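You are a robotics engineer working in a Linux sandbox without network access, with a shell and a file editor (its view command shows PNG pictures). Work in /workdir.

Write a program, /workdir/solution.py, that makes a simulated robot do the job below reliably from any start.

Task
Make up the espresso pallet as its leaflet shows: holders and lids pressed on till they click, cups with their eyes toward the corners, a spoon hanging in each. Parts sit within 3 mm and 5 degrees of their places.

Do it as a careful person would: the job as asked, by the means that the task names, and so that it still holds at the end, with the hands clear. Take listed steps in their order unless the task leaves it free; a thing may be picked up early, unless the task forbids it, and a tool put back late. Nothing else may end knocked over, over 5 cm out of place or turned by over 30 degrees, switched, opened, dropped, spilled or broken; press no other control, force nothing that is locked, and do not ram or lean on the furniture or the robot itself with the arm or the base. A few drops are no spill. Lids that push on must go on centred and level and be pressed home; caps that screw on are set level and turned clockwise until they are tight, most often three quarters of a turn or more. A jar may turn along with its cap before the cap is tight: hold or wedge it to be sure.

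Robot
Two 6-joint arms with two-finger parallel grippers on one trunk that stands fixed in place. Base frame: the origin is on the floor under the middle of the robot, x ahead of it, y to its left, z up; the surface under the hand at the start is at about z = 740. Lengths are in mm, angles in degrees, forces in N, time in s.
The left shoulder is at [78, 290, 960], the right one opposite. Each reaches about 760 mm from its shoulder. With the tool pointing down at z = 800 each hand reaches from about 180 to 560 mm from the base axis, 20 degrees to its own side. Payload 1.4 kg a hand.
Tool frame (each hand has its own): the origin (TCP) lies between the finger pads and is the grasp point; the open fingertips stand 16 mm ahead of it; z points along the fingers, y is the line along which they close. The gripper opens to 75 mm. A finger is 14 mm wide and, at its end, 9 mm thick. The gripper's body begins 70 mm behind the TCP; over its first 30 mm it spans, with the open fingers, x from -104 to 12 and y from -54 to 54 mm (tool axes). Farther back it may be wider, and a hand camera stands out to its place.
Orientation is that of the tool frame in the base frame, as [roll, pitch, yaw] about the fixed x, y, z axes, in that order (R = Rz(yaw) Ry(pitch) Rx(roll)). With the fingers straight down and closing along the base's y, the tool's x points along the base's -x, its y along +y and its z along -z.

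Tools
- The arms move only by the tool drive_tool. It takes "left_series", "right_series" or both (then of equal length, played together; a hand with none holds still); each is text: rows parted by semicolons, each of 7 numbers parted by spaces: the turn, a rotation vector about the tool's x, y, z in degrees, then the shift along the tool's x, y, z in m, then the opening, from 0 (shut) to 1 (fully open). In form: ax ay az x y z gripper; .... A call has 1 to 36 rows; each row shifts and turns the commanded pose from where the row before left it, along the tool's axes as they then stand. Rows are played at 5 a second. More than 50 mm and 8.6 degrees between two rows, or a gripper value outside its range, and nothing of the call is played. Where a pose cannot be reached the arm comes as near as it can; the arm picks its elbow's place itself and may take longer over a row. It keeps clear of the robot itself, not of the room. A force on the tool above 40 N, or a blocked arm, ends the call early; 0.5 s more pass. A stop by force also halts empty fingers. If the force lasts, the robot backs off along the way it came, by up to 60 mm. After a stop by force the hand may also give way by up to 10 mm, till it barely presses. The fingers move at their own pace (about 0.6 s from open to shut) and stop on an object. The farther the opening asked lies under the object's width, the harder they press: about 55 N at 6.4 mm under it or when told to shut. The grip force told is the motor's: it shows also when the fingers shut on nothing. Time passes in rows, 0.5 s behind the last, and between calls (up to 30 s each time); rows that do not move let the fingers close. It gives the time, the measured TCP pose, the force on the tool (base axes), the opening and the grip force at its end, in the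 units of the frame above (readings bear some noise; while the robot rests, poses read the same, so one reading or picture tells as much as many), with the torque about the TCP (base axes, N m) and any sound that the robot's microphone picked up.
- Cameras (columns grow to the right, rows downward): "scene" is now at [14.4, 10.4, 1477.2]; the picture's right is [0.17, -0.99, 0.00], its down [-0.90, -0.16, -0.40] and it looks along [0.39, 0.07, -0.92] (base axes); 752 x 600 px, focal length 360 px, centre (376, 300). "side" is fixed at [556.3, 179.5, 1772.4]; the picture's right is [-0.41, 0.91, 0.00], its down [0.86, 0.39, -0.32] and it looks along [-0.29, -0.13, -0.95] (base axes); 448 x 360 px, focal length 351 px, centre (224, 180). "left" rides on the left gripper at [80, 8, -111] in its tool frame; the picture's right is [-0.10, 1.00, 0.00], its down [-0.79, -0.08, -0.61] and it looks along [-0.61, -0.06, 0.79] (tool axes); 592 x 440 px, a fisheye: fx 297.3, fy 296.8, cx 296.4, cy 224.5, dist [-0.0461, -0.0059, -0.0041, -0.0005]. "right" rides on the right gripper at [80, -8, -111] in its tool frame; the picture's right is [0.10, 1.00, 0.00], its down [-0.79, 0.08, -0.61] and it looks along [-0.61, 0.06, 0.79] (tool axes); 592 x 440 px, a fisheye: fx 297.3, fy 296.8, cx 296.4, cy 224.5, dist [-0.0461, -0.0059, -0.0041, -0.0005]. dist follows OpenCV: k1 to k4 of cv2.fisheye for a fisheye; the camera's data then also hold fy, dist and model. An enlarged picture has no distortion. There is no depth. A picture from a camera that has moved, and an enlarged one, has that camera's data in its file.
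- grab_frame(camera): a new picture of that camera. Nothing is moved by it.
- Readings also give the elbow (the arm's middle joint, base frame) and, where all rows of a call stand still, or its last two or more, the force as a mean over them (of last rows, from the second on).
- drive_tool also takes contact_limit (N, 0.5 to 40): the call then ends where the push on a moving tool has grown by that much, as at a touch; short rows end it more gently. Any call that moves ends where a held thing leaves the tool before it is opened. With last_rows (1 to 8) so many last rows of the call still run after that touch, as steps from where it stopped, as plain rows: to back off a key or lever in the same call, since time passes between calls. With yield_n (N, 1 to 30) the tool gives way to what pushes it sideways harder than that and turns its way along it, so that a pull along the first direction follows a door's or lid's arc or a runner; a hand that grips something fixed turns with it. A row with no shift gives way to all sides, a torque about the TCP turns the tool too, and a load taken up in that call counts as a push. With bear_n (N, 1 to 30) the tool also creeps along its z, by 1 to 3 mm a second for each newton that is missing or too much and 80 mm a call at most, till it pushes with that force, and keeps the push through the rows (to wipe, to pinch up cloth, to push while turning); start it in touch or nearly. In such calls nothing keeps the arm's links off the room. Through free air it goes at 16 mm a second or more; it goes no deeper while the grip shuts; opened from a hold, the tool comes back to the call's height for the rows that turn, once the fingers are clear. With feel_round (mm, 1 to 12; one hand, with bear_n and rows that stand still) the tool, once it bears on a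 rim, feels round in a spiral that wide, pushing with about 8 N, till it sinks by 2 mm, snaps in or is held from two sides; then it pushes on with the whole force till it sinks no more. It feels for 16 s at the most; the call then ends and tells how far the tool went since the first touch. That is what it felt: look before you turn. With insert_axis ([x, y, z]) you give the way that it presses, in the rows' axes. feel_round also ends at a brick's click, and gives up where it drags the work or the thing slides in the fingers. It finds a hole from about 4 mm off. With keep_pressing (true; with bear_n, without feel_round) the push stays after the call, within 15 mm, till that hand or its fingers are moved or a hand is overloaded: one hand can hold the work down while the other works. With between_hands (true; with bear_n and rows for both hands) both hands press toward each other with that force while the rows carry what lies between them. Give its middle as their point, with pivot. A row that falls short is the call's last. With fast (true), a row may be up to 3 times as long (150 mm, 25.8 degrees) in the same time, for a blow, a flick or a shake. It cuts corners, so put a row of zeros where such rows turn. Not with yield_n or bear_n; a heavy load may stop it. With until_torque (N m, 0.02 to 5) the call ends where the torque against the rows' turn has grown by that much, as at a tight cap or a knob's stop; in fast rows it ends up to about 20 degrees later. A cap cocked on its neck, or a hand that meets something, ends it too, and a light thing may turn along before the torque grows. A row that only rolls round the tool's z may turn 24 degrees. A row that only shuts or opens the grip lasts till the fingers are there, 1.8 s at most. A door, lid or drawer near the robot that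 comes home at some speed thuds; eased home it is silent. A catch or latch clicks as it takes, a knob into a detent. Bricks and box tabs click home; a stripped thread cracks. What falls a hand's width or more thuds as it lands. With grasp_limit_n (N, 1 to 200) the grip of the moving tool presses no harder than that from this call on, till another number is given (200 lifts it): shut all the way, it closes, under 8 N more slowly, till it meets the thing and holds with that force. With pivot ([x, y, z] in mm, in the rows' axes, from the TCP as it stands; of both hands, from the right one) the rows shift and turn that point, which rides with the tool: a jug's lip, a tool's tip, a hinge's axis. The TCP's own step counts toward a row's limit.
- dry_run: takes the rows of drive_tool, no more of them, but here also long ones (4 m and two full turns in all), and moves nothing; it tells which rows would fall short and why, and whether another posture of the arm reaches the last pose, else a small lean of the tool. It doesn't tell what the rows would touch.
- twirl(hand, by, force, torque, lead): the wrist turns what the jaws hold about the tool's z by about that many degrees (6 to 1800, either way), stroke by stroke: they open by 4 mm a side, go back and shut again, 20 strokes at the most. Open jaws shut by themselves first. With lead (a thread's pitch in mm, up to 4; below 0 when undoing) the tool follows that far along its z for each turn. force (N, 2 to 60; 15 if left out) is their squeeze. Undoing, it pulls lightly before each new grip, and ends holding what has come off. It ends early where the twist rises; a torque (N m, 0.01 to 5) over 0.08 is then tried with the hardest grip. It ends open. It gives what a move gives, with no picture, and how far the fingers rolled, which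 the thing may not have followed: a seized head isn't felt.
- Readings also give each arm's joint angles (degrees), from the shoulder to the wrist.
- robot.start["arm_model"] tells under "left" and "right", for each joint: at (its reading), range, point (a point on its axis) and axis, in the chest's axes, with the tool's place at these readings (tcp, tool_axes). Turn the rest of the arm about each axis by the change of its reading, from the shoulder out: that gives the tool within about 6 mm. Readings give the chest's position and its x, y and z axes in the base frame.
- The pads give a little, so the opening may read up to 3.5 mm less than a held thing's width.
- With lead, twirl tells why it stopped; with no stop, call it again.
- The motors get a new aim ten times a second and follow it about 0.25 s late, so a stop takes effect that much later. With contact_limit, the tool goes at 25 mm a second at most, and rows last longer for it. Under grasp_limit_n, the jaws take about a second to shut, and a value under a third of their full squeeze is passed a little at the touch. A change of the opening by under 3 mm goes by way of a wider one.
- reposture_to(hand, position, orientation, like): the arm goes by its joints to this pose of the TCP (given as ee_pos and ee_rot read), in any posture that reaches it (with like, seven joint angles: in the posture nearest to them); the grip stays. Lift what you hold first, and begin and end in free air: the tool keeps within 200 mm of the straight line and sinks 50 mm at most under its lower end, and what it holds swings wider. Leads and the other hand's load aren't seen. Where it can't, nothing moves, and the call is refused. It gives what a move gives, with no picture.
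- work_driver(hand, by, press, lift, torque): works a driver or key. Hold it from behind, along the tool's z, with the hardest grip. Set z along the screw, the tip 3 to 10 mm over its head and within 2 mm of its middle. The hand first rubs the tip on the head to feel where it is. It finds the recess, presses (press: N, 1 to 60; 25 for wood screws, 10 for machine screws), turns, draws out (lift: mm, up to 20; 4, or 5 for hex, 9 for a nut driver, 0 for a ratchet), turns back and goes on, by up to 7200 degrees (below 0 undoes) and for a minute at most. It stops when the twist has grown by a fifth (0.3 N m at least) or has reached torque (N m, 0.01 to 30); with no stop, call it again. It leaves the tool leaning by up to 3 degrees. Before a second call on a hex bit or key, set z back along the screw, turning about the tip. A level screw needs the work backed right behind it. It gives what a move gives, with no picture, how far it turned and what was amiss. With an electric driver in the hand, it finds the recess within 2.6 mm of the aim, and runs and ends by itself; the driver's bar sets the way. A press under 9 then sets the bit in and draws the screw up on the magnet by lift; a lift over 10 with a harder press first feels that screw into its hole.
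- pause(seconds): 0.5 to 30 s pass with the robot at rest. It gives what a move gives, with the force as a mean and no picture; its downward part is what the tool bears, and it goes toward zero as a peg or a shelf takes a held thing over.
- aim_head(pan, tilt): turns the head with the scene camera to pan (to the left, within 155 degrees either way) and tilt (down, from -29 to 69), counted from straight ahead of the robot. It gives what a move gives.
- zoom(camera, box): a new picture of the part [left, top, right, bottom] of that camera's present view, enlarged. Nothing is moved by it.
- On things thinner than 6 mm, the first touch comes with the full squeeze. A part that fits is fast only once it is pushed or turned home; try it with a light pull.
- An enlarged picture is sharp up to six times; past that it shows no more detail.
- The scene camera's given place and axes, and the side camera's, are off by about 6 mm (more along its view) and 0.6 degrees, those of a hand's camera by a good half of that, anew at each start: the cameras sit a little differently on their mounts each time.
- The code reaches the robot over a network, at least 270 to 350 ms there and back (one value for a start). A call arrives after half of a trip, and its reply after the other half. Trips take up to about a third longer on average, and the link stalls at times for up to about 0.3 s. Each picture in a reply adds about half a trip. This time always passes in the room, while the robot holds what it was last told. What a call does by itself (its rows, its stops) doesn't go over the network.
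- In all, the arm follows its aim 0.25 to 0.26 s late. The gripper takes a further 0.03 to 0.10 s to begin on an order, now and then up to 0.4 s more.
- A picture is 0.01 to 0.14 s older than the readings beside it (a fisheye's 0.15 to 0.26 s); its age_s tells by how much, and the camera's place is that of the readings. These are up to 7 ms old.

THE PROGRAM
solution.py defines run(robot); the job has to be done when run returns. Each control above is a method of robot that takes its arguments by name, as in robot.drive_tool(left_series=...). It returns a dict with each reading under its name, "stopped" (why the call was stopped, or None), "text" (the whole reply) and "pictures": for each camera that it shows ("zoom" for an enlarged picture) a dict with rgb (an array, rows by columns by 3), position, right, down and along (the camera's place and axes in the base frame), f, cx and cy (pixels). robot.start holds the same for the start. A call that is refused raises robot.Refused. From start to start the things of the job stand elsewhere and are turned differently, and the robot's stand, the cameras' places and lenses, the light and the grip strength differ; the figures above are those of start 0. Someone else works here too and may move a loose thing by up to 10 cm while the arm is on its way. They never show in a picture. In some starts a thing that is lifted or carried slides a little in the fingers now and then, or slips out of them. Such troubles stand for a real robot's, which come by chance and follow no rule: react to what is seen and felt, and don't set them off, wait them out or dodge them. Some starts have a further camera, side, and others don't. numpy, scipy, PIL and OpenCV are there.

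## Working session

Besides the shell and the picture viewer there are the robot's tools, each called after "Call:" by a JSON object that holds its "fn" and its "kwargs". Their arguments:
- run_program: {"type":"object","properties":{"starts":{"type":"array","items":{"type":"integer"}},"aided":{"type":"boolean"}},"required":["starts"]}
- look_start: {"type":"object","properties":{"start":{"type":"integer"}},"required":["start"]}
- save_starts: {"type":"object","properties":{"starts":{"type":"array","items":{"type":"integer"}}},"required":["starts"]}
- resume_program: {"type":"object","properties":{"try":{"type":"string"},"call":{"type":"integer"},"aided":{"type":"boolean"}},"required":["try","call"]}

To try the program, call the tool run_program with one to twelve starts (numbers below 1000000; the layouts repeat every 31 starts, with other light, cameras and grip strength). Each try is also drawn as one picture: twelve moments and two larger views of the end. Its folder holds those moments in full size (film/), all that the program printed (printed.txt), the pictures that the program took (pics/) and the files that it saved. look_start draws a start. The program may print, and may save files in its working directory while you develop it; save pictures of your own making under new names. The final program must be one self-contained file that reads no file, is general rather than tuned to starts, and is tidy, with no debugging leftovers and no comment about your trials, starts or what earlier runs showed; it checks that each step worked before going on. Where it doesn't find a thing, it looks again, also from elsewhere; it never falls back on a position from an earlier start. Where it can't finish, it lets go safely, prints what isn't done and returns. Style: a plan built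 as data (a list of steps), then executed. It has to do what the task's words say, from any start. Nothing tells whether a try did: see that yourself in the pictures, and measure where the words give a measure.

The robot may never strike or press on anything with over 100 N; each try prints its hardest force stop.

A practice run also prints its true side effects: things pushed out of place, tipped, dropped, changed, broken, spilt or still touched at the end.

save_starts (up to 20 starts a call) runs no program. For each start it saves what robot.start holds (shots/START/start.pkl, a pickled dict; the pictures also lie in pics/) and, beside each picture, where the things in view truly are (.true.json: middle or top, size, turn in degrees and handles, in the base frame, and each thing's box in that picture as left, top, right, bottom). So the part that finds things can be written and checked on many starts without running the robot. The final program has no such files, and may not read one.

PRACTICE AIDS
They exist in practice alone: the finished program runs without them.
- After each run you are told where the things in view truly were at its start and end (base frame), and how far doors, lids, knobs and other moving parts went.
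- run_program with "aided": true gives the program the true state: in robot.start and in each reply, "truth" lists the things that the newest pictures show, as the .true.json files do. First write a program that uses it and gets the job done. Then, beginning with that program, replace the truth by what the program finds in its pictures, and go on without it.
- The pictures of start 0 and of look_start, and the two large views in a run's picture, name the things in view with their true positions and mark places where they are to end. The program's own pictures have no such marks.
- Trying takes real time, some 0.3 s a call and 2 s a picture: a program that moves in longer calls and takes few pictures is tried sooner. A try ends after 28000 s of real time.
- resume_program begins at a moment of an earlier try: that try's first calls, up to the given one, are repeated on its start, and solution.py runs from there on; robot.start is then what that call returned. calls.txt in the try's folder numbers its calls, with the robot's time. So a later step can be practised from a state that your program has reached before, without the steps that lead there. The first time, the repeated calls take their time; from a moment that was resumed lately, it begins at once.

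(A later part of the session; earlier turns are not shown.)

```bash
cd /workdir; wc -l src/*; cat src/i_run.py
```

```text
   113 src/a_geom.py
   306 src/b_vision.py
   165 src/c_parts.py
   335 src/d_arm.py
   109 src/e_find.py
   143 src/f_bench.py
   299 src/g_plan.py
   428 src/h_work.py
   280 src/i_run.py
  2178 total


# ---------------------------------------------------------------- the job

SEATS = {HOLDER: turn(2, 45), CUP: shift(z=HOLDER_FLOOR),       # in a corner's frame
         LID: shift(z=LID_SEAT), SPOON: HUNG}                   # in the cup's
LIMITS = {HOLDER: (3, 3, 5, 5), CUP: (3, 3, 2.5, 3.5),          # too high, aside, turned, tilted
          LID: (3, 3, 5, 5), SPOON: (3, 3, 5.5, 3.3)}
TRIES, MENDS = 9, 3


@dataclass
class Step:
    """See to it that this corner of the plate has its part of this kind, sitting as it should."""
    kind: Kind
    corner: int = 0
    slack: float = 1.0              # the limits are taken so many times

    def __str__(self):
        return 'the plate' if self.kind is PLATE else f'the {self.kind.name} at corner {self.corner + 1}'


def make_plan(bench, planner):
    """The leaflet's steps, corner by corner, and then rounds that set the cups and spoons straight.

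    The eye that is easiest to reach gets its spoon last, so that the others may pass through it.
    """
    places = [bench.plate.pose @ corner @ SEATS[CUP] for corner in CORNERS]
    near_first = sorted(range(4), key=lambda corner: places[corner][0, 3])
    built = bench.board + bulk_of(part for part in bench.parts if part.kind not in SEATS)
    built += [piece for place in places for piece in moved(CUP.bulk + moved(LID.bulk, SEATS[LID]), place)]
    hardships = [planner.hardship(bench.all_of(SPOON), Part(CUP, place), built) for place in places]
    hard_first = sorted(range(4), key=lambda corner: -hardships[corner])
    return [*[Step(HOLDER, near_first[-1]), Step(PLATE)] * 2,
            *(Step(HOLDER, corner) for corner in near_first[::-1]),
            *(Step(CUP, corner) for corner in near_first),
            *(Step(LID, corner) for corner in near_first),
            *(Step(SPOON, corner, slack=4) for corner in hard_first),
            *(Step(kind, corner, slack) for slack in (1, 1.2, 1.5)
              for corner in hard_first for kind in (CUP, SPOON))]


class Job:
    """Carries out the steps, and copes with what goes wrong in them."""

    def __init__(self, robot):
        self.bench = Bench(robot)
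        self.hands = Hands(robot, self.bench)
        self.arms, self.eyes, self.planner = self.hands.arms, self.hands.eyes, self.hands.planner
        self.faults = {str(Step(kind, corner)): 'is not in place' for kind in SEATS for corner in range(4)}

    def prepare(self):
        """Finds the things, and learns how far the arms' readings are off."""
        bench = self.bench
        for arm in self.arms:
            self.hands.park(arm)
        bench.search(bench.head)
        if bench.plate.lost:
            self.find_lost()
        for arm in self.arms:
            self.hands.calibrate(arm)
        bench.board = moved(BOARD, shift(*np.mean([arm.errors[6:9] for arm in self.arms], 0)))
        bench.plate.seat = bench.plate.pose
        bench.learn_table()
        self.find_lost()

    def find_lost(self):
        """Looks for what is lost: with the head, and then with each hand from several places."""
        bench = self.bench
        for (x, y), arm in itertools.product(((0, 0), (330, 40), (330, 260), (470, 40), (450, 300), (260, 170)),
                                             self.arms):
            if any(part.lost for part in bench.things if part.kind not in (LEAFLET, SPOON)):
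                view = self.planner.overlook(arm, (x, y * arm.side, 960), 0) if x else None
                if view is not None:
                    self.hands.travel(arm, view)
                    bench.search(arm, arm.hiders(), 0.55)
                bench.search(bench.head, self.hands.limbs(), 0.5 if x > 400 else 0.62)
        if bench.plate.lost:
            raise Trouble('the plate is not to be seen')

    def recover(self):
        """Frees the hands, and finds what has fallen or been moved."""
        spoons = [arm.load for arm in self.arms if arm.load and arm.load.kind is SPOON]
        for arm in sorted(self.arms, key=lambda a: a.load is None):
            self.hands.empty(arm)
        self.bench.level()
        self.bench.call_roll(self.bench.head, self.hands.limbs())
        self.find_lost()
        for spoon in spoons:
            self.find_hanging(spoon)

    def find_hanging(self, spoon):
        """Looks whether a spoon that has left the fingers has slid into a slot at either end of its way."""
        for base, seat in self.hands.ends:
            if spoon.lost and not base.root.lost:
                spoon.seat = seat
                spoon.rest(base.pose @ seat, base)
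                with contextlib.suppress(Trouble):
                    self.survey(spoon)

    def part_at(self, kind, corner):
        plate = self.bench.plate
        return next((part for part in self.bench.all_of(kind)
                     if part.root is plate and apart(part.pose, plate.pose @ CORNERS[corner]) < 50), None)

    def place_for(self, step):
        """What the step's part is to sit on, and where on that."""
        if step.kind in (HOLDER, CUP):
            return self.bench.plate, CORNERS[step.corner] @ SEATS[step.kind]
        cup = self.part_at(CUP, step.corner)
        if cup is None:
            raise Trouble('its cup is not in place')
        return cup, SEATS[step.kind]

    def survey(self, part):
        """Looks how a part sits on its base, from other sides if need be."""
        seen = False
        for arm, view in itertools.islice(self.planner.lookouts(self.arms, part), 3):
            self.hands.travel(arm, view)
            seen |= self.eyes.sight(arm, part, 14, afresh=True)
            if seen and (part.marks_seen or part.kind is not CUP):
                break
        if not seen and not self.bench.is_fast(part):
            part.rest(levelled(part.pose, TABLE), None)
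            part.lost = True
            raise Trouble(f'the {part.kind.name} is not in its place')
        self.hands.surveyed.add(part)

    def inspect(self, step):
        """What is wrong with the step's part, or None."""
        bench, kind = self.bench, step.kind
        if kind is PLATE:
            return 'is too near the robot' if any(bench.clicks) and self.planner.plate_shift() is not None else None
        part, seat = self.part_at(kind, step.corner), self.place_for(step)[1]
        if part is None:
            return 'is not in place'
        if part not in self.hands.surveyed:
            self.survey(part)
        if kind in CLICKS and not bench.is_fast(part):
            return 'has not clicked'
        miss = inv(seat) @ part.offset
        x, y, z = apply(miss, [0, 0, kind.middle]) - [0, 0, kind.middle]
        misses = abs(z), math.hypot(x, y), abs(wrap(yaw_of(miss), kind.period)), tilt_of(miss)
        fault = next((f'is {word} by {value:.1f} {measure}' for word, measure, value, limit in zip(
            ('too high or low', 'aside', 'turned', 'tilted'), ('mm', 'mm', 'degrees', 'degrees'),
            misses, LIMITS[kind]) if value > limit * step.slack), None)
        if kind in CLICKS:
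            part.offset = seat @ turn(2, yaw_of(miss))
        elif kind is CUP and not fault:
            part.offset = seat @ levelled(miss, 0)
        part.wanted = True
        return fault

    def choose(self, find, *args):
        """The best move that `find` gives and the robot's own body is not in the way of, or None."""
        for _ in range(12):
            move = find(*args)
            blocked = [(move.arm, tool, np.inf) for tool in (move.tools() if move else ())
                       if move.arm.body_room(tool) < 25 and not move.arm.reaches(tool)]
            if not blocked:
                return move
            self.planner.shunned += blocked
        return None

    def shove(self, part, motion):
        """Shifts or turns the plate by a holder, or a cup by its lid, which is pressed home too."""
        handles = [other for other in self.bench.parts
                   if other.base is part and (other.kind is LID or self.bench.is_fast(other))]
        move = self.choose(self.planner.best_shove, handles, motion)
        if move is None:
            raise Trouble(f'no hand can shift the {part.kind.name}')
        self.planner.shunned.append((move.arm, move.tools()[0], 1))
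        self.hands.shove(move, motion)

    def straighten(self, spoon):
        """Sets a hanging spoon upright, if a hand can get there. Flanking its flat also untwists it."""
        lean = abs(lean_of(spoon, spoon.base.pose))
        axis = int(lean[1] > 1.8 and lean[0] < max(1.8, 0.5 * lean[1]))
        move = self.choose(self.planner.best_straddle, spoon, axis)
        if move is None and lean[1 - axis] > 1.8:
            axis = 1 - axis
            move = self.choose(self.planner.best_straddle, spoon, axis)
        if move:
            self.planner.shunned.append((move.arm, move.tools()[1], 0.3))
            self.hands.straighten(move, axis)

    def bring(self, parts, base, seat, wary):
        """Makes the next move that brings one of the parts to its seat. If `wary`, first calls the roll."""
        bench, move = self.bench, parts and self.choose(self.planner.next_move, parts, base, seat)
        if not move:
            return False
        arm, part, kind, tools = move.arm, move.part, move.part.kind, move.tools()
        try:
            if part not in self.hands.surveyed:
                for _, view in itertools.islice(self.planner.lookouts([arm], part, heading_of(tools[0])), 1):
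                    arm.opening = opening_for(kind)
                    self.hands.travel(arm, view)
                    if wary and not (bench.call_roll(arm, arm.hiders())
                                     and bench.call_roll(bench.head, self.hands.limbs())):
                        raise Trouble('something has been moved')
                    before = part.pose
                    self.eyes.sight(arm, part, 14, afresh=part.base is None)
                    if abs(yaw_of(inv(before) @ part.pose)) > 8:
                        return True
            part.wanted = False
            self.hands.pick(move)
            self.hands.set_down(move)
        except Trouble:
            self.planner.shunned.append((arm, tools[arm.load is not None], 2.5))
            raise
        if move.base not in (None, base):
            self.survey(part)
        return True

    def mend(self, step, fault, wary):
        """Makes the next move toward the step's end."""
        bench, kind = self.bench, step.kind
        if kind is PLATE:
            return self.shove(bench.plate, self.planner.plate_shift())
        there, (base, seat) = self.part_at(kind, step.corner), self.place_for(step)
        if there and kind is CUP and self.part_at(LID, step.corner):
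            return self.shove(there, levelled(base.pose @ seat, 0) @ inv(levelled(there.pose, 0)))
        if there and kind is LID:
            return self.shove(base, SAME)
        if there and kind is SPOON and 'high' not in fault:
            return self.straighten(there)
        free = [there] if there else [part for part in bench.all_of(kind) if not part.wanted]
        if not (self.bring(free, base, seat, wary)
                or (kind is SPOON and free and not there and self.bring(bench.all_of(kind), base, seat, wary))):
            raise Trouble(f'no {kind.name} can be brought there')
        return None

    def carry_out(self, step):
        """Checks and mends till the step is done. Returns whether the next steps can follow."""
        troubles, troubled, mends = [], False, 0
        for attempt in range(TRIES):
            try:
                if troubled:
                    self.recover()
                troubled = False
                self.bench.level()
                self.faults[str(step)] = 'could not be checked'
                fault = self.faults[str(step)] = self.inspect(step)
                there = self.part_at(step.kind, step.corner)
                if not fault or mends == MENDS or (there and self.bench.is_fast(there)) or attempt == TRIES - 1:
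                    break
                mends += there is not None
                self.bench.level()
                self.mend(step, fault, wary=attempt < 3)
            except Trouble as trouble:
                print(f'Trouble with {step}: {trouble}.')
                troubles.append(str(trouble))
                troubled = True
                if troubles[-3:] == troubles[-1:] * 3:
                    break
        if troubled:
            self.recover()
        return step.kind in (PLATE, SPOON) or self.part_at(step.kind, step.corner) is not None

    def finish(self):
        """Lets go of whatever is held, takes the hands away, and tells how things stand."""
        for arm in sorted(self.arms, key=lambda a: a.load is None):
            try:
                self.hands.empty(arm)
            except Trouble as trouble:
                print(f'The {arm.name} arm could not be taken away: {trouble}.')
        faults = [f'{what} {fault}' for what, fault in self.faults.items() if fault and what != str(Step(PLATE))]
        print('Not done: ' + '; '.join(faults) + '.' if faults else 'The pallet is made up.')


def run(robot):
    job = Job(robot)
    try:
        job.prepare()
        for step in make_plan(job.bench, job.planner):
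            if not job.carry_out(step):
                raise Trouble(f'{step} could not be placed')
    except Trouble as trouble:
        print(f'Stopped: {trouble}.')
    job.finish()
```

```bash
cd /workdir; cat src/g_plan.py
```

```text
# ---------------------------------------------------------------- grasps and ways

HOVER = 36.0                        # the hand looks from this far over a grasp
PITCHES = (0, 8, -8, 16, -16, 24, -24, 31, 38, 45, 49, 53)
LOOKOUT = shift(x=-15, z=-115)      # the tool, from the middle of a thing that it looks over
LIFTS = {HOLDER: 30.0, CUP: 42.0, LID: 32.0, SPOON: 82.0}       # to come clear of a seat
DROPS = (8, 15, 22, 29, 46)         # a spoon is let go this far over its seat
ASTRIDE = (15.0, 27.0)              # the opening round a spoon's top: across its flat, across its edges
SAFE = 20.0                         # kept from all things on the way


def tips_at(height, heading, pitch):
    """The tool with the lower corner of its fingertips on the z axis, at that height."""
    return hand_pose((0, 0, height), heading, pitch) @ shift(-1 - 8 * math.sin(math.radians(pitch)), 0, -TIP)


@functools.cache
def grasps_of(kind):
    """The tool's poses in a part's frame that hold it between the fingertips: (cost, pose)."""
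    grasps = []
    for heading, pitch in itertools.product(range(0, 360, 180 if kind is SPOON else 15), PITCHES):
        cost, tool = abs(pitch - 4) / 14, hand_pose((0, 0, 0), heading, pitch)
        if kind is SPOON:
            grasps += [(cost + aside ** 2 / 2, tool @ shift(aside, 0, -TIP - kind.tips)) for aside in (0, -2, 2)]
        elif {CUP: abs(wrap(heading, 180)) <= 45, HOLDER: abs(wrap(heading, 90)) != 30}.get(kind, True):
            grasps.append((cost + 3 * (kind is CUP and abs(wrap(heading)) < 90), tips_at(kind.tips, heading, pitch)))
    return grasps


def lean_of(spoon, upright):
    """How far a spoon's top leans toward the x and the y of that pose."""
    return np.degrees(np.arcsin(spoon.pose[:3, 2] @ upright[:3, :2]))


def opening_for(kind):
    return min(FULL_OPENING, kind.width + (9 if kind is SPOON else 18))


def loose_opening(kind):
    return kind.width + (6 if kind is SPOON else 10)


def nearby(solids, pose):
    return [(solid, at) for solid, at in solids
            if norm(apply(at, solid.middle)[:2] - pose[:2, 3]) < solid.radius + 260]


@dataclass
class Move:
    """One arm takes a part with this grasp, and sets it at `offset` on `base`."""
    arm: Arm
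    part: Part
    grasp: np.ndarray               # the tool in the part's frame
    base: Part
    offset: np.ndarray
    drop: float = 0.0               # how far over its seat it is let go
    cost: float = 0.0

    @property
    def goal(self):
        return self.offset if self.base is None else self.base.pose @ self.offset

    def tools(self):
        """Where the tool is to take the part, and where it is to leave it."""
        return self.part.pose @ self.grasp, raised(self.goal, self.drop) @ self.grasp


def cheapest(moves):
    return min((move for move in moves if move.cost < np.inf), key=lambda move: move.cost, default=None)


class Planner:
    """Chooses arms, grasps and ways that keep clear of the bench's things."""

    def __init__(self, bench, arms):
        self.bench, self.arms = bench, arms
        self.shunned = []           # (arm, tool pose, cost) where something did not work

    def strain(self, arm, tool, lift):
        """How awkward it is to hold the tool there and to lift it; inf where it cannot."""
        room = arm.room(tool)
        if room > 4:
            room = min(room, arm.room(raised(tool, lift)) + 2)
        body = arm.body_room(tool) if room > 4 else -np.inf
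        if body < -8:
            return np.inf
        return 20 / room + max(0, 20 - body) / 8 + sum(
            cost for other, pose, cost in self.shunned if other is arm and norm(to_twist(inv(pose) @ tool)) < 12)

    @staticmethod
    def blindness(kind, base, tool):
        """How ill the hand's camera shows a seat from there: at a slant, or from behind the lid."""
        pitch = math.degrees(math.asin(-tool[2, 0]))
        if base is None:
            return 0
        if kind is not SPOON:
            return max(0, pitch - 31) / 3
        if base.kind is CUP and tool[:3, 1] @ base.pose[:3, 1] > 0:
            return 1 + max(0, pitch) ** 2 / 60
        return 0

    def squeeze(self, kind, tool, opening, solids):
        """How tight it is for the hand there; inf where it would touch something."""
        skin = hand_skin(opening)
        if kind is SPOON:
            skin = np.r_[skin, hand_skin(kind.width)[:2 * len(FINGER_SKIN)]]
        else:
            skin[:, 2] = np.minimum(skin[:, 2], TIP - 5)
        points, near = apply(tool, skin), skin[:, 2] > -25
        gap = np.minimum(gaps(points, solids, 20.0), points[:, 2] - TABLE)
        least = min(gap[near].min() + (1.7 if kind is SPOON else 0), gap[~near].min() - 5)
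        return 8 / least if least > 2.5 else np.inf

    def grasps(self, kind, start, solids, base=None):
        """The ways to take a part that stands at `start` on that base: (cost, arm, grasp), best first."""
        found = []
        solids = nearby(solids, start) + moved(kind.bulk[1:] if kind is CUP else [], start)
        for arm, (cost, grasp) in itertools.product(self.arms, grasps_of(kind)):
            cost += self.strain(arm, levelled(start, start[2, 3]) @ grasp, max(HOVER, LIFTS[kind]))
            if cost < np.inf and arm.room(start @ grasp) > 2:
                cost += 2 * self.blindness(kind, base, start @ grasp)
                found.append((cost + self.squeeze(kind, start @ grasp, opening_for(kind), solids), arm, grasp))
        return sorted((item for item in found if item[0] < np.inf), key=lambda item: item[0])

    def best_move(self, part, grasps, base, offset, solids, limit=np.inf):
        """The best move of a part to a place with one of the grasps, or None."""
        kind, best = part.kind, None
        goal = offset if base is None else base.pose @ offset
        solids = nearby(solids, goal)
        for (first, arm, grasp), angle in itertools.product(grasps, range(0, 360, kind.period)):
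            if first + 1 >= limit:
                break
            seated = goal @ turn(2, angle) @ grasp
            for drop in DROPS if kind is SPOON else (0,):
                tool = raised(seated, drop)
                cost = first + self.blindness(kind, base, tool) + max(0, drop - DROPS[0]) / 7
                if cost + 1 < limit:
                    cost += self.strain(arm, tool, LIFTS[kind] - drop)
                if cost + 1 < limit:
                    cost += self.squeeze(kind, tool, loose_opening(kind), solids)
                    if cost < limit:
                        limit, best = cost, Move(arm, part, grasp, base, offset @ turn(2, angle), drop, cost)
        return best

    def best_straddle(self, spoon, axis):
        """The best pose astride a hanging spoon's top, the fingers closing along that axis, as a move."""
        goal, solids, moves = spoon.base.pose @ HUNG, nearby(self.bench.obstacles(spoon), spoon.pose), []
        for arm, heading, pitch in itertools.product(self.arms, (180,) if axis else (90, -90), PITCHES[:-2]):
            grasp = tips_at(8.5, heading, pitch)
            cost = abs(pitch - 12) / 14 + self.strain(arm, goal @ grasp, HOVER)
            if cost < np.inf:
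                cost += self.squeeze(SPOON, goal @ grasp, ASTRIDE[axis], solids)
            moves.append(Move(arm, spoon, grasp, spoon.base, HUNG, 0, cost))
        return cheapest(moves)

    def best_shove(self, handles, motion):
        """The best move that takes one of the handles through a small level motion, or None."""
        moves = [Move(arm, handle, grasp, None, motion @ handle.pose, 0,
                      cost + self.strain(arm, motion @ handle.pose @ grasp, HOVER)) for handle in handles
                 for cost, arm, grasp in self.grasps(handle.kind, handle.pose, self.bench.obstacles(handle))]
        return cheapest(moves)

    def plate_shift(self):
        """The shift that the plate needs for its cups' eyes to be clear of the robot's board, or None."""
        bench, plate = self.bench, self.bench.plate
        lack = BOARD_EDGE[0] + 50 - min((plate.pose @ corner @ EYE)[0, 3] for corner in CORNERS)
        others = [part for part in bench.parts if part.root is not plate]
        shifts = (turn(2, swing) @ shift(x=length) @ turn(2, -swing)
                  for length in np.arange(min(lack, 42 - apart(plate.pose, plate.seat)), 12, -5) for swing in (0, 20, -20))
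        return next((motion for motion in shifts if bench.room_for(PLATE, motion @ plate.pose, others) > 8), None)

    def clearings(self, part):
        """Free places on the table, within easy reach."""
        bench = self.bench
        spots = grid(700, 25) + [0, 0, TABLE]
        spots = spots[(spots @ bench.table[:, :3].T + bench.table[:, 3]).max(1) < 0]
        room = gaps(spots + [0, 0, 12], bench.obstacles(part), 85.0)
        reach = np.hypot(spots[:, 0] - SHOULDER[0], abs(spots[:, 1]) - SHOULDER[1])
        awkward = abs(reach - 370) / 4 + abs(spots[:, 1]) / 20 - room
        chosen = []
        for i in np.argsort(awkward):
            if room[i] > part.kind.radius + 14 and spots[i, 0] > 260 and len(chosen) < 6 \
                    and all(norm(spots[i] - other) > 60 for other in chosen):
                chosen.append(spots[i])
        return chosen

    def rests(self, part):
        """Places where the part may be set down on its way: (base, offset)."""
        if part.kind is SPOON:
            slots = [(cup, HUNG) for cup in self.bench.all_of(CUP)]
            slots = [(rack, slot) for rack in self.bench.all_of(RACK) for slot in RACK_SLOTS] + slots
            return [(base, slot) for base, slot in slots
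                    if all(apart(base.pose @ slot, spoon.pose) > 15 for spoon in self.bench.all_of(SPOON))]
        return [(None, standing(*spot, yaw)) for spot in self.clearings(part)
                for yaw in np.arange(0, part.kind.period, 30)]

    def hardship(self, spoons, cup, solids):
        """How hard it would be to hang the spoons straight in that cup, all told."""
        moves = [self.best_move(spoon, self.grasps(SPOON, spoon.pose, solids), cup, HUNG, solids)
                 for spoon in spoons]
        return sum(move.cost if move else 100 for move in moves)

    def next_move(self, parts, base, offset):
        """The move that brings one of the parts to the place, or else nearer to it."""
        best, least, grasps = None, np.inf, {}
        for part in parts:
            solids = self.bench.obstacles(part)
            grasps[part] = self.grasps(part.kind, part.pose, solids, part.base)
            best = self.best_move(part, grasps[part], base, offset, solids, least) or best
            least = best.cost if best else least
        if least < 11 or (best and apart(best.part.pose, best.goal) < 15):
            return best
        part = min(parts, key=lambda p: grasps[p][0][0] if grasps[p] else np.inf)
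        solids = self.bench.obstacles(part)
        for rest in self.rests(part):
            move = self.best_move(part, grasps[part], *rest, solids, least - 6)
            onward = move and self.best_move(part, self.grasps(part.kind, move.goal, solids, move.base),
                                             base, offset, solids, least - move.cost - 3)
            if onward:
                best, least = move, move.cost + onward.cost + 3
            if least < 13:
                break
        return best

    def lookouts(self, arms, part, heading=None):
        """Poses high over the part, best first and each from another side: (arm, pose).

        They show a cup's eye; a spoon is seen aslant from outside, which shows its lean both ways.
        """
        cup = next((p for p in (part, part.base) if p and p.kind is CUP), None)
        hung = any(member.kind is SPOON for member in self.bench.group_of(part))
        solids, skin = nearby(self.bench.obstacles(), part.pose), hand_skin(FULL_OPENING)
        views, taken = [], []
        for arm, swing, pitch, lean in itertools.product(arms, range(-180, 180, 15), (-10, 0, 12, 25, 40, 55),
                                                         (0, 18, 36)):
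            facing = swing + (arm.heading if heading is None else heading)
            tool = hand_pose(part.middle, facing, pitch) @ LOOKOUT
            tool = raised(tool, max(0, TABLE + 125 - tool[2, 3]))
            outward = standing(*apply(tool, CAMERA_AT), bearing(part.middle - arm.shoulder))
            tool = outward @ turn(1, -lean) @ inv(outward) @ tool
            cost = abs(swing) / 70 + abs(pitch - 25 * hung) / 15 + lean / 12 + min(apart(arm.pose, tool), 300) / 100
            if cup:
                behind = math.cos(math.radians(facing - yaw_of(cup.pose)))
                cost += max(14 * (behind + 0.6), -3 * (behind + 0.6)) if hung \
                    else max(0, behind - 0.2) * (4 + pitch / 6)
            if not lean or arm.would_see(tool, part.middle):
                views.append((cost + self.strain(arm, tool, 0), facing, arm, tool))
        for cost, facing, arm, tool in sorted(views, key=lambda view: view[0]):
            if cost < np.inf and all(abs(wrap(facing - other)) > 40 for other in taken) \
                    and gaps(apply(tool, skin), solids).min() > 12:
                taken.append(facing)
                yield arm, tool

    def overlook(self, arm, point, heading, pitch=0.0):
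        """A pose well over all things that the arm can reach, as near as may be to the one asked for."""
        solids, skin = self.bench.obstacles(), hand_skin(FULL_OPENING)
        for lean, swing in sorted(itertools.product((0, -10, 10, 20, 30), (0, -25, 25, -50, 50)), key=norm):
            tool = standing(*point[:2], TABLE, heading + swing) @ turn(1, -lean) \
                @ hand_pose((0, 0, point[2] - TABLE), 0, pitch)
            if self.strain(arm, tool, 0) < np.inf and gaps(apply(tool, skin), solids, 50.0).min() > 40:
                return tool
        return None

    def way(self, arm, goal):
        """Poses that lead up, across and down to the goal."""
        start, load = arm.pose, arm.load
        skin = hand_skin(max(arm.opening, arm.width))
        if load:
            skin = np.vstack([skin, apply(load.offset, load.kind.skin)])
        solids = self.bench.obstacles(load)

        def gap(pose):
            points = apply(pose, skin)
            return min(gaps(points, solids).min(), points[:, 2].min() - TABLE, arm.body_room(pose) + 5)

        ways = []
        for height in min(start[2, 3], goal[2, 3]) + np.array([0, 25, 50, 80, 110, 150, 190]):
            for inward in (0, 1):
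                tops = [raised(pose, max(0, height - pose[2, 3])) for pose in (start, goal)]
                across = arm.swing(*tops)
                if inward:
                    middle = hand_pose((330, np.mean([top[1, 3] for top in tops]), height), -20 * arm.side)
                    across = arm.swing(tops[0], middle) + arm.swing(middle, tops[1])
                least = min(gap(pose) for pose in across)
                up = [between(start, across[0], share) for share in (0.3, 0.6, 1)]
                down = [between(across[-1], goal, share) for share in (0.4, 0.7, 1)]
                for end, poses in ((start, up), (goal, down)):
                    tightest = min(gap(pose) for pose in poses)
                    if tightest < min(gap(end), SAFE) - 4:
                        least = min(least, tightest)
                ways.append((least, up + across + across[-1:] + down))
                if least >= SAFE:
                    return ways[-1][1]
        least, poses = max(ways, key=lambda item: item[0])
        if least < 4:
            raise Trouble(f'no clear way for the {arm.name} arm')
        return poses
```

```bash
cd /workdir; cat src/h_work.py
```

```text
# ---------------------------------------------------------------- seeing from close by

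class Eyes:
    """Finds parts, standing or held, with a hand's camera."""

    def __init__(self, bench):
        self.bench = bench

    def take_bearings(self, arm, picture):
        """Finds where the camera is among the things, and so how far the arm's readings are off."""
        eye = picture.pose[:3, 3]
        near = [part for part in self.bench.parts if part.kind in (PLATE, HOLDER, CUP, LID)
                and norm(part.middle - eye) < 420]
        if not near:
            return
        frame = shift(*picture.on_level(picture.centre - [0, 120], TABLE))
        model = [piece for part in near for piece in moved(part.kind.body, inv(frame) @ part.pose)]
        hiders = arm.hiders() + self.bench.board
        fit = best_shift(picture, model, turns_of(frame, (0, -3, 3, -6, 6)),
                         48 if len(arm.views) < 2 else 24, hiders)
        for reach in (14, 6):
            fit = picture.fit(model, fit.pose, (15, 15, 15, 4, 4, 4), hiders, reach)
        if fit.score > 0.5 and fit.matched > 100:
            arm.calibrate(frame @ inv(fit.pose) @ picture.pose)

    def sight(self, arm, part, reach, focus=None, afresh=False):
        """Finds a part anew, and before it what it stands on. Returns whether it was seen.

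        With `afresh` it is not taken for granted that the part sits as it should.
        """
        kind, focus = part.kind, part.middle if focus is None else focus
        if part.base is None:
            size, tilt = (80, 1.5) if kind in (PLATE, RACK) else (kind.radius + reach + 4, 0.7)
            turns = turns_of(SAME, (0, -3.5, 3.5) if kind is RACK and reach > 10 else (0,))
            part.lost = not self.refit(arm, part, arm.look(focus, size), shift(*focus), reach,
                                       (5, 5, 5, tilt, tilt, 2), afresh, turns)
            if part.lost:
                raise Trouble(f'the {kind.name} is not where it was')
            return True
        self.sight(arm, part.base, reach, focus)
        if kind is SPOON:
            return self.sight_spoon(arm, part, afresh)
        give = 2.0 if afresh else 0.2
        return self.refit(arm, part, arm.look(part.middle, kind.radius + 8), shift(*part.middle), 4,
                          (2, 2, give, give, give, 2), afresh)

    def sight_spoon(self, arm, part, afresh):
        """Finds how a spoon leans in its slot. Returns whether it was seen."""
        picture, mouth, before = arm.look(part.middle, SPOON.radius + 8), shift(z=-HANG), part.offset
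        hiders = arm.hiders() + self.bench.obstacles(part)
        if len(picture.outline(SPOON.body, part.pose, hiders)[0]) < 45:
            return not afresh
        if not afresh and self.refit(arm, part, picture, part.pose @ mouth, 1, (0.4, 0.7, 0.6, 0.7, 0.3, 1), False):
            return True
        part.offset = part.seat
        if self.refit(arm, part, picture, part.pose @ mouth, 3, (0.7, 0.7, 0.5, 2, 2, 4), True,
                      leans(np.arange(-7.5, 8, 2.5), range(-9, 10, 3))) \
                and picture.fit(placed([BOWL]), part.pose, [0.1] * 6, hiders, 1.5).score > 0.52:
            return True
        part.offset = before
        return False

    def refit(self, arm, part, picture, frame, reach, doubt, afresh, variants=(SAME,)):
        """Fits the part, with all that it carries, to the picture. Returns whether it is there."""
        kind, bench = part.kind, self.bench
        hiders = arm.hiders() + bench.obstacles(*bench.group_of(part))
        doubt = (*doubt[:5], 0.01) if kind.marks else doubt
        fit = locate(picture, bench.model_of(part, 'body'), part.pose, frame, reach, doubt, hiders, variants)
        if not fit.confirms(part.pose):
            return False
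        pose = self.turned(picture, part, fit.pose, arm.hiders() + bench.obstacles(part), afresh)
        part.pose = picture.fit(bench.model_of(part, 'whole'), pose, np.minimum(doubt, 2), hiders, 1.5,
                                frame).pose
        return True

    @staticmethod
    def turned(picture, part, pose, hiders, afresh):
        """The pose, turned as the part's marks show, if they do."""
        for span in (12, part.kind.period / 2)[:1 + afresh] if part.kind.marks else ():
            found = fit_turn(picture, part.kind, pose, span, hiders)
            part.marks_seen = found is not None
            if part.marks_seen:
                return found
        return pose

    def stays(self, arm, part, focus):
        """Whether the part still stands where it did."""
        hiders = arm.hiders() + self.bench.obstacles(*self.bench.group_of(part))
        return self.bench.shows(arm.look(focus, 80), part, self.bench.model_of(part, 'body'), hiders)

    def strays(self, arm, part):
        """How far across the view the part has gone from where it was seen."""
        picture = arm.look(part.middle, part.kind.radius + 14)
        hiders = arm.hiders() + self.bench.obstacles(part, part.base)
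        view = unit(part.middle - picture.pose[:3, 3])
        fit = locate(picture, part.kind.body, part.pose, shift(*part.middle), 10, (3, 3, 3, 1, 1, 0.01), hiders)
        return norm(np.cross(view, (fit.pose - part.pose)[:3, 3])) if fit.score > 0.5 else np.inf

    def sight_load(self, arm, give=0.3, lifted=True):
        """Finds how the part lies in the fingers; `give` is how far off that may be, if it has not slid.

        Returns whether it was seen.
        """
        part, kind = arm.load, arm.load.kind
        if not arm.holds():
            raise Trouble(f'the {kind.name} has left the fingers')
        picture = arm.look(part.middle, kind.radius + 12)
        hiders = arm.hiders() + self.bench.obstacles(part)
        frame = standing(*apply(arm.pose, [0, 0, 10]), arm.heading)
        doubt = give * np.array([1, 0.5, 1, 0.4, 1, 0.01])
        fit = picture.fit(kind.body, part.pose, doubt, hiders, 2.5, frame)
        for search in [self.rolled] * (kind is SPOON) + [self.slid] * lifted:
            other = search(picture, kind, fit.pose, frame, hiders) if fit.score < 0.93 else fit
            if other.score > max(fit.score + 0.07, 0.58) and other.matched > max(fit.matched, 30):
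                fit, doubt = other, (1, 0.5, 1, 2, 2, 0.01)
        if fit.score < 0.45 or fit.matched < 20:
            return False
        pose = self.turned(picture, part, fit.pose, hiders, kind is not CUP)
        part.pose = picture.fit(kind.whole, pose, np.minimum(doubt, 2), hiders, 1.5, frame).pose
        return True

    @staticmethod
    def rolled(picture, kind, pose, frame, hiders):
        """The best fit of a spoon that the closing fingers have rolled over toward one of them."""
        return locate(picture, kind.body, pose, frame, 1, (1, 0.5, 1, 1.5, 1, 0.01), hiders,
                      leans((0,), range(-14, 15, 2)))

    @staticmethod
    def slid(picture, kind, pose, frame, hiders):
        """The best fit of a held part that has slid along the pads and swung between them."""
        def merit(fit):
            change = to_twist(inv(frame) @ fit.pose @ inv(pose) @ frame)
            return fit.score - norm(change[:3]) / 80 - norm(change[3:]) / 300

        swings = [frame @ swing @ inv(frame) @ pose for swing in leans(range(-24, 25, 4))]
        starts = [best_shift(picture, kind.body, [swung], 9, hiders, frame[:3, [0, 2, 1]].T, 0.08) for swung in swings]
        starts = sorted(starts, key=merit)[-4:] + [Fit(swung) for swung in swings[5:8]]
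        return max((picture.fit(kind.body, start.pose, (1.5, 0.7, 1.5, 2, 3, 0.01), hiders, 2.5, frame)
                    for start in starts), key=merit)


# ---------------------------------------------------------------- picking up and setting down

CLEAR = {HOLDER: 9.0, CUP: 24.0, LID: 15.0, SPOON: 60.0}        # just over its seat's highest point
NUDGES = (0, 0, 1.2, -1.2, 2.2)     # outward from a slot's middle, try by try
FLANKING = (5.5, 18.5)              # the opening that just leaves a spoon's top free
TOUCH = 7.0                         # N
PRESSES = (6, 9, 12, 15, 18, 22, 26)


class Hands:
    """Moves the arms, and the parts with them."""

    def __init__(self, robot, bench):
        self.bench, self.eyes = bench, Eyes(bench)
        self.arms = [Arm(robot, name, bench.hear) for name in SIDES]
        self.planner = Planner(bench, self.arms)
        self.ends = []              # where the part last picked was, and was to go: (base, offset)
        self.surveyed = set()       # the parts that were checked since a hand last touched any

    def park(self, arm):
        aside = hand_pose((260, 470 * arm.side, 1000), 20 * arm.side)
        if apart(arm.pose, aside) > 40:
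            arm.follow(self.planner.way(arm, aside))

    def travel(self, arm, goal):
        for other in self.arms:
            if other is not arm:
                self.park(other)
        arm.follow(self.planner.way(arm, goal))

    def limbs(self):
        return [piece for arm in self.arms for piece in arm.limbs()]

    def calibrate(self, arm):
        """Looks at the bench from several sides to learn how far the arm's readings are off."""
        bench = self.bench
        middle = bench.plate.pose[:3, 3]
        own = np.mean([part.middle for part in bench.parts if part.kind in (HOLDER, CUP, LID)
                       and (part.middle[1] - middle[1]) * arm.side > 0] or [middle], 0)
        shifts = []
        for point, swing, pitch, height in ((middle, 0, 5, 930), (middle, 70, 5, 900), (own, 60, 10, 920),
                                            (own, 0, 30, 930), (own, -65, 0, 900), (middle, -70, -5, 900)):
            heading = bearing(point - arm.shoulder) + swing
            point = np.r_[np.clip(point[0], 320, 460), point[1], height]
            view = self.planner.overlook(arm, point, heading, pitch)
            if view is None:
                continue
            self.travel(arm, view)
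            picture = arm.look()
            found, score = arm.find_fingers(picture)
            if score > 0.5:
                shifts.append(found)
                arm.mount_shift = np.median(shifts, 0)
            picture.pose = arm.pose @ arm.mount(arm.errors)
            self.eyes.take_bearings(arm, picture)
        if len(arm.views) < 3:
            raise Trouble(f'the {arm.name} camera does not show the bench as it should')

    def reach_round(self, arm, part, opening, target):
        """Brings the open hand round the part by sight; `target` tells where the tool is to be."""
        arm.opening = opening
        self.surveyed.clear()
        self.travel(arm, raised(target(), HOVER))
        for reach, height, within in ((12, 12, 2), (4, 0, 1.3)):
            if not self.eyes.sight(arm, part, reach) and height:
                raise Trouble(f'the {part.kind.name} is not to be seen')
            tool = target()
            arm.settle(raised(tool, arm.pose[2, 3] - tool[2, 3]), 2.5, tries=1)
            arm.settle(raised(tool, height), within)

    def take_hold(self, move):
        """Grips the part. Returns how it lies in the hand."""
        arm, part, kind = move.arm, move.part, move.part.kind
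        self.reach_round(arm, part, opening_for(kind), lambda: move.tools()[0])
        for _ in range(3 * (kind is SPOON)):
            if not self.eyes.sight(arm, part, 3) or abs((inv(arm.pose) @ part.pose)[1, 3]) < 0.7:
                break
            arm.step_to(move.tools()[0])
        arm.grip(kind.force)
        if not -5 < arm.width - kind.width < 3:
            raise Trouble(f'the fingers missed the {kind.name}')
        offset = inv(arm.pose) @ part.pose
        return shift(y=-offset[1, 3]) @ offset

    def pick(self, move):
        arm, part, kind, base = move.arm, move.part, move.part.kind, move.part.base
        offset = self.take_hold(move)
        self.ends = [(base, part.seat if base else part.offset), (move.base, move.offset)]
        start = base.pose @ part.seat if kind is SPOON else part.pose
        part.base, part.offset, part.handled, arm.load = arm, offset, True, part
        if kind is SPOON:
            self.eyes.sight_load(arm, 1, lifted=False)
        tool = start @ inv(part.offset) if kind is SPOON else arm.pose
        arm.go([arm.aim_for(raised(tool, height)) for height in (3, LIFTS[kind])], 11, 4)
        if base and not self.eyes.stays(arm, base, start[:3, 3]):
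            arm.drive([arm.aim_for(tool)], 5, contact_limit=20)
            self.let_go(arm, start, base)
            raise Trouble(f'the {kind.name} does not come out of the {base.kind.name}')
        self.eyes.sight_load(arm, 1 if kind is SPOON else 3)

    def straighten(self, move, axis):
        """Flanks a hanging spoon's top with the fingers, and eases it over till it no longer leans along that axis."""
        arm, part = move.arm, move.part
        self.reach_round(arm, part, ASTRIDE[axis], lambda: move.tools()[1])
        arm.grip(4, FLANKING[axis])
        for _ in range(8):
            lean = lean_of(part, move.goal)[axis] if self.eyes.sight_spoon(arm, part, True) else 0
            if abs(lean) < 1.4:
                break
            arm.drive([shift(*move.goal[:3, axis] * np.clip(-0.35 * lean, -1, 1)) @ arm.aim], 0.5)
        arm.open(ASTRIDE[axis])
        arm.lift(HOVER)

    def shove(self, move, motion):
        """Grips a holder or a lid, and takes it and its base through a small level motion. A lid is left home."""
        arm, handle = move.arm, move.part
        offset = self.take_hold(move)
        end = motion @ handle.pose @ inv(offset)
        arm.drive([arm.aim_for(end)], 3, 1.5)
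        arm.settle(end, 1 if handle.kind is LID else 4)
        handle.base.pose = motion @ handle.base.pose
        if handle.kind is LID:
            self.press(arm, handle, handle.pose, offset)
        arm.relax()
        arm.open(loose_opening(handle.kind))
        arm.lift(HOVER)

    def line_up(self, move, nudge):
        """Brings the held part just over its place, by sight."""
        arm, part, kind = move.arm, move.part, move.part.kind
        foot = shift(z=-SPOON_TIP) if kind is SPOON else SAME
        for look in range(4):
            if not self.eyes.sight(arm, move.base, 4 if look else 14, move.goal[:3, 3]) and not look:
                raise Trouble(f'the {move.base.kind.name} is not as it was')
            if not self.eyes.sight_load(arm):
                raise Trouble(f'the {kind.name} does not lie in the fingers as it should')
            self.check_room(move)
            over = shift(*move.base.pose[:3, 0] * nudge) @ move.goal @ shift(z=CLEAR[kind])
            miss = to_twist(inv(over @ foot) @ part.pose @ foot)
            tool = over @ inv(part.offset)
            if miss[2] > 3:
                arm.settle(raised(tool, miss[2]), 2.5, tries=1)
            arm.step_to(raised(tool, 2 * (miss[2] > 8)))
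            if arm.push > 2 * TOUCH:
                arm.lift(20)
                raise Trouble(f'the {kind.name} meets something over its place')
            if norm(miss[:2]) < 1.6 and abs(miss[2]) < 4.5 and norm(miss[3:]) < 1.3:
                return

    def check_room(self, move):
        """Makes sure that the hand can still go down with the part, as that now lies in it."""
        arm, part = move.arm, move.part
        tool = raised(move.goal, move.drop) @ inv(part.offset)
        points = apply(tool, hand_skin(loose_opening(part.kind)))
        if arm.room(tool) < 0.5 or gaps(points, nearby(self.bench.obstacles(part), tool)).min() < -1.5:
            raise Trouble(f'the hand has no room with the {part.kind.name} lying so in it')

    def lower(self, move, end, step=2.0):
        """Lowers the part step by step till it bears, snaps or is `end` over its place. Returns its height.

        Only the upward force counts, as that along a stretched arm is mostly the joints' friction.
        A soft wrist gives way before the force shows, so a hand that lags bears too.
        """
        arm, part = move.arm, move.part
        for _ in range(30):
            height = part.pose[2, 3] - move.goal[2, 3]
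            if not arm.holds():
                raise Trouble(f'the {part.kind.name} has left the fingers')
            if 'snap' in arm.heard or height < end + 0.7 or arm.push > TOUCH or arm.lag > 5:
                break
            arm.drive([shift(*move.goal[:3, 2] * -min(step, height - end)) @ arm.aim], 4)
        if arm.push > TOUCH / 2 or arm.lag > 5:
            arm.relax()
        return height

    def touch_down(self, move, depth):
        """Goes down in one run, to `depth` under the part's place at the most, till something is felt."""
        arm = move.arm
        arm.drive([raised(arm.aim, move.goal[2, 3] - depth - move.part.pose[2, 3])], 3, contact_limit=TOUCH)

    def press(self, arm, part, goal, offset):
        """Presses the part, which lies at `offset` in the hand, harder and harder till it is home."""
        tool, pops = goal @ inv(offset), arm.heard.count('pop')
        for force in PRESSES:
            if self.bench.is_fast(part) or arm.heard.count('pop') > pops or apart(arm.pose, tool) > 4.5:
                break
            arm.bear(raised(tool, arm.pose[2, 3] - tool[2, 3]), force, offset)

    def thread(self, move):
        """Feels a spoon's tip into its slot, looks whether it went in, and lowers it on.

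        A tip that misses the slot tips the light cup long before a force shows, so the lid is watched.
        """
        arm, part = move.arm, move.part
        lids = [other for other in self.bench.group_of(move.base) if other.kind is LID]

        def sinks(depth):
            end = SPOON_TIP - HANG - depth
            return self.lower(move, end, 1.7) < end + 2.5 and all(self.eyes.strays(arm, lid) < 3 for lid in lids)

        if not all(sinks(depth) for depth in (0.8, 2.5, 4.5, 7.5)):
            return False
        for aside in (1, -1, 0) if move.drop < DROPS[-1] else ():
            if all(sinks(depth) for depth in (10, 12.5, 15, 18)):
                arm.step_to(raised(move.goal, move.drop) @ inv(part.offset))
                break
            arm.step_to(move.goal @ shift(0, aside, SPOON_TIP - HANG - 7) @ inv(part.offset))
        return True

    def seat(self, move):
        """Takes the part down into its place. Returns whether it may be let go there."""
        arm, kind = move.arm, move.part.kind
        arm.heard = []
        if kind is SPOON:
            return self.thread(move)
        self.touch_down(move, 0 if kind is CUP else 1)
        if kind is CUP:
            return self.lower(move, 1) < 5
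        if self.lower(move, 0) < 6:
            self.press(arm, move.part, move.goal, move.part.offset)
            arm.relax()
        return 'snap' in arm.heard

    def set_down(self, move):
        arm, part, kind = move.arm, move.part, move.part.kind
        self.travel(arm, raised(move.goal, LIFTS[kind]) @ inv(part.offset))
        if move.base is None:
            self.eyes.sight_load(arm)
            arm.settle(raised(move.goal, 20) @ inv(part.offset), 2)
            arm.heard = []
            self.touch_down(move, 15)
            self.lower(move, -15)
            return self.let_go(arm, levelled(part.pose, TABLE), None)
        for nudge in NUDGES if kind is SPOON else (0, 0, 0):
            self.line_up(move, nudge)
            if self.seat(move):
                self.let_go(arm, move.goal, move.base)
                part.seat = move.offset
                return None
            arm.lift(move.goal[2, 3] + CLEAR[kind] + 3 - part.pose[2, 3])
        raise Trouble(f'the {kind.name} does not go home')

    def let_go(self, arm, pose, base):
        part, arm.load = arm.load, None
        arm.open(loose_opening(part.kind))
        part.rest(pose, base)
        arm.lift(HOVER)

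    def put_away(self, arm):
        """Tries to set the held part down properly: where it came from, or at another free place."""
        part, solids = arm.load, self.bench.obstacles(arm.load)
        moves = (self.planner.best_move(part, [(0, arm, inv(part.offset))], *place, solids)
                 for place in self.ends[:1] + self.planner.rests(part))
        for move in itertools.islice(filter(None, moves), 3):
            try:
                self.set_down(move)
            except Trouble:
                arm.wait()
            if not arm.holds():
                return

    def lay_down(self, arm):
        """Leaves whatever the hand holds on a free place of the table, however it lies in the fingers."""
        part = arm.load
        lowest = apply(arm.pose, np.r_[hand_skin(arm.width), apply(part.offset, part.kind.skin)])[:, 2].min()
        tools = [standing(*spot, yaw) @ shift(*-part.middle[:2], -lowest) @ arm.pose
                 for spot in self.planner.clearings(part) for yaw in range(0, 360, 30)]
        self.travel(arm, raised(min(tools, key=lambda tool: self.planner.strain(arm, tool, 30), default=arm.pose), 30))
        arm.drive([raised(arm.aim, -50)], 3, contact_limit=TOUCH)
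        self.let_go(arm, levelled(part.pose, TABLE), None)
        part.lost = True

    def empty(self, arm):
        """Gets the hand free and clear, whatever it was about."""
        arm.wait()
        part = arm.load
        if arm.holds():
            self.put_away(arm)
        if arm.holds():
            self.lay_down(arm)
        elif arm.load:
            arm.load = None
            part.rest(levelled(part.pose, TABLE), None)
            part.lost = True
        if arm.opening == 0:
            arm.open(min(FULL_OPENING, arm.width + 10))
        self.park(arm)
```

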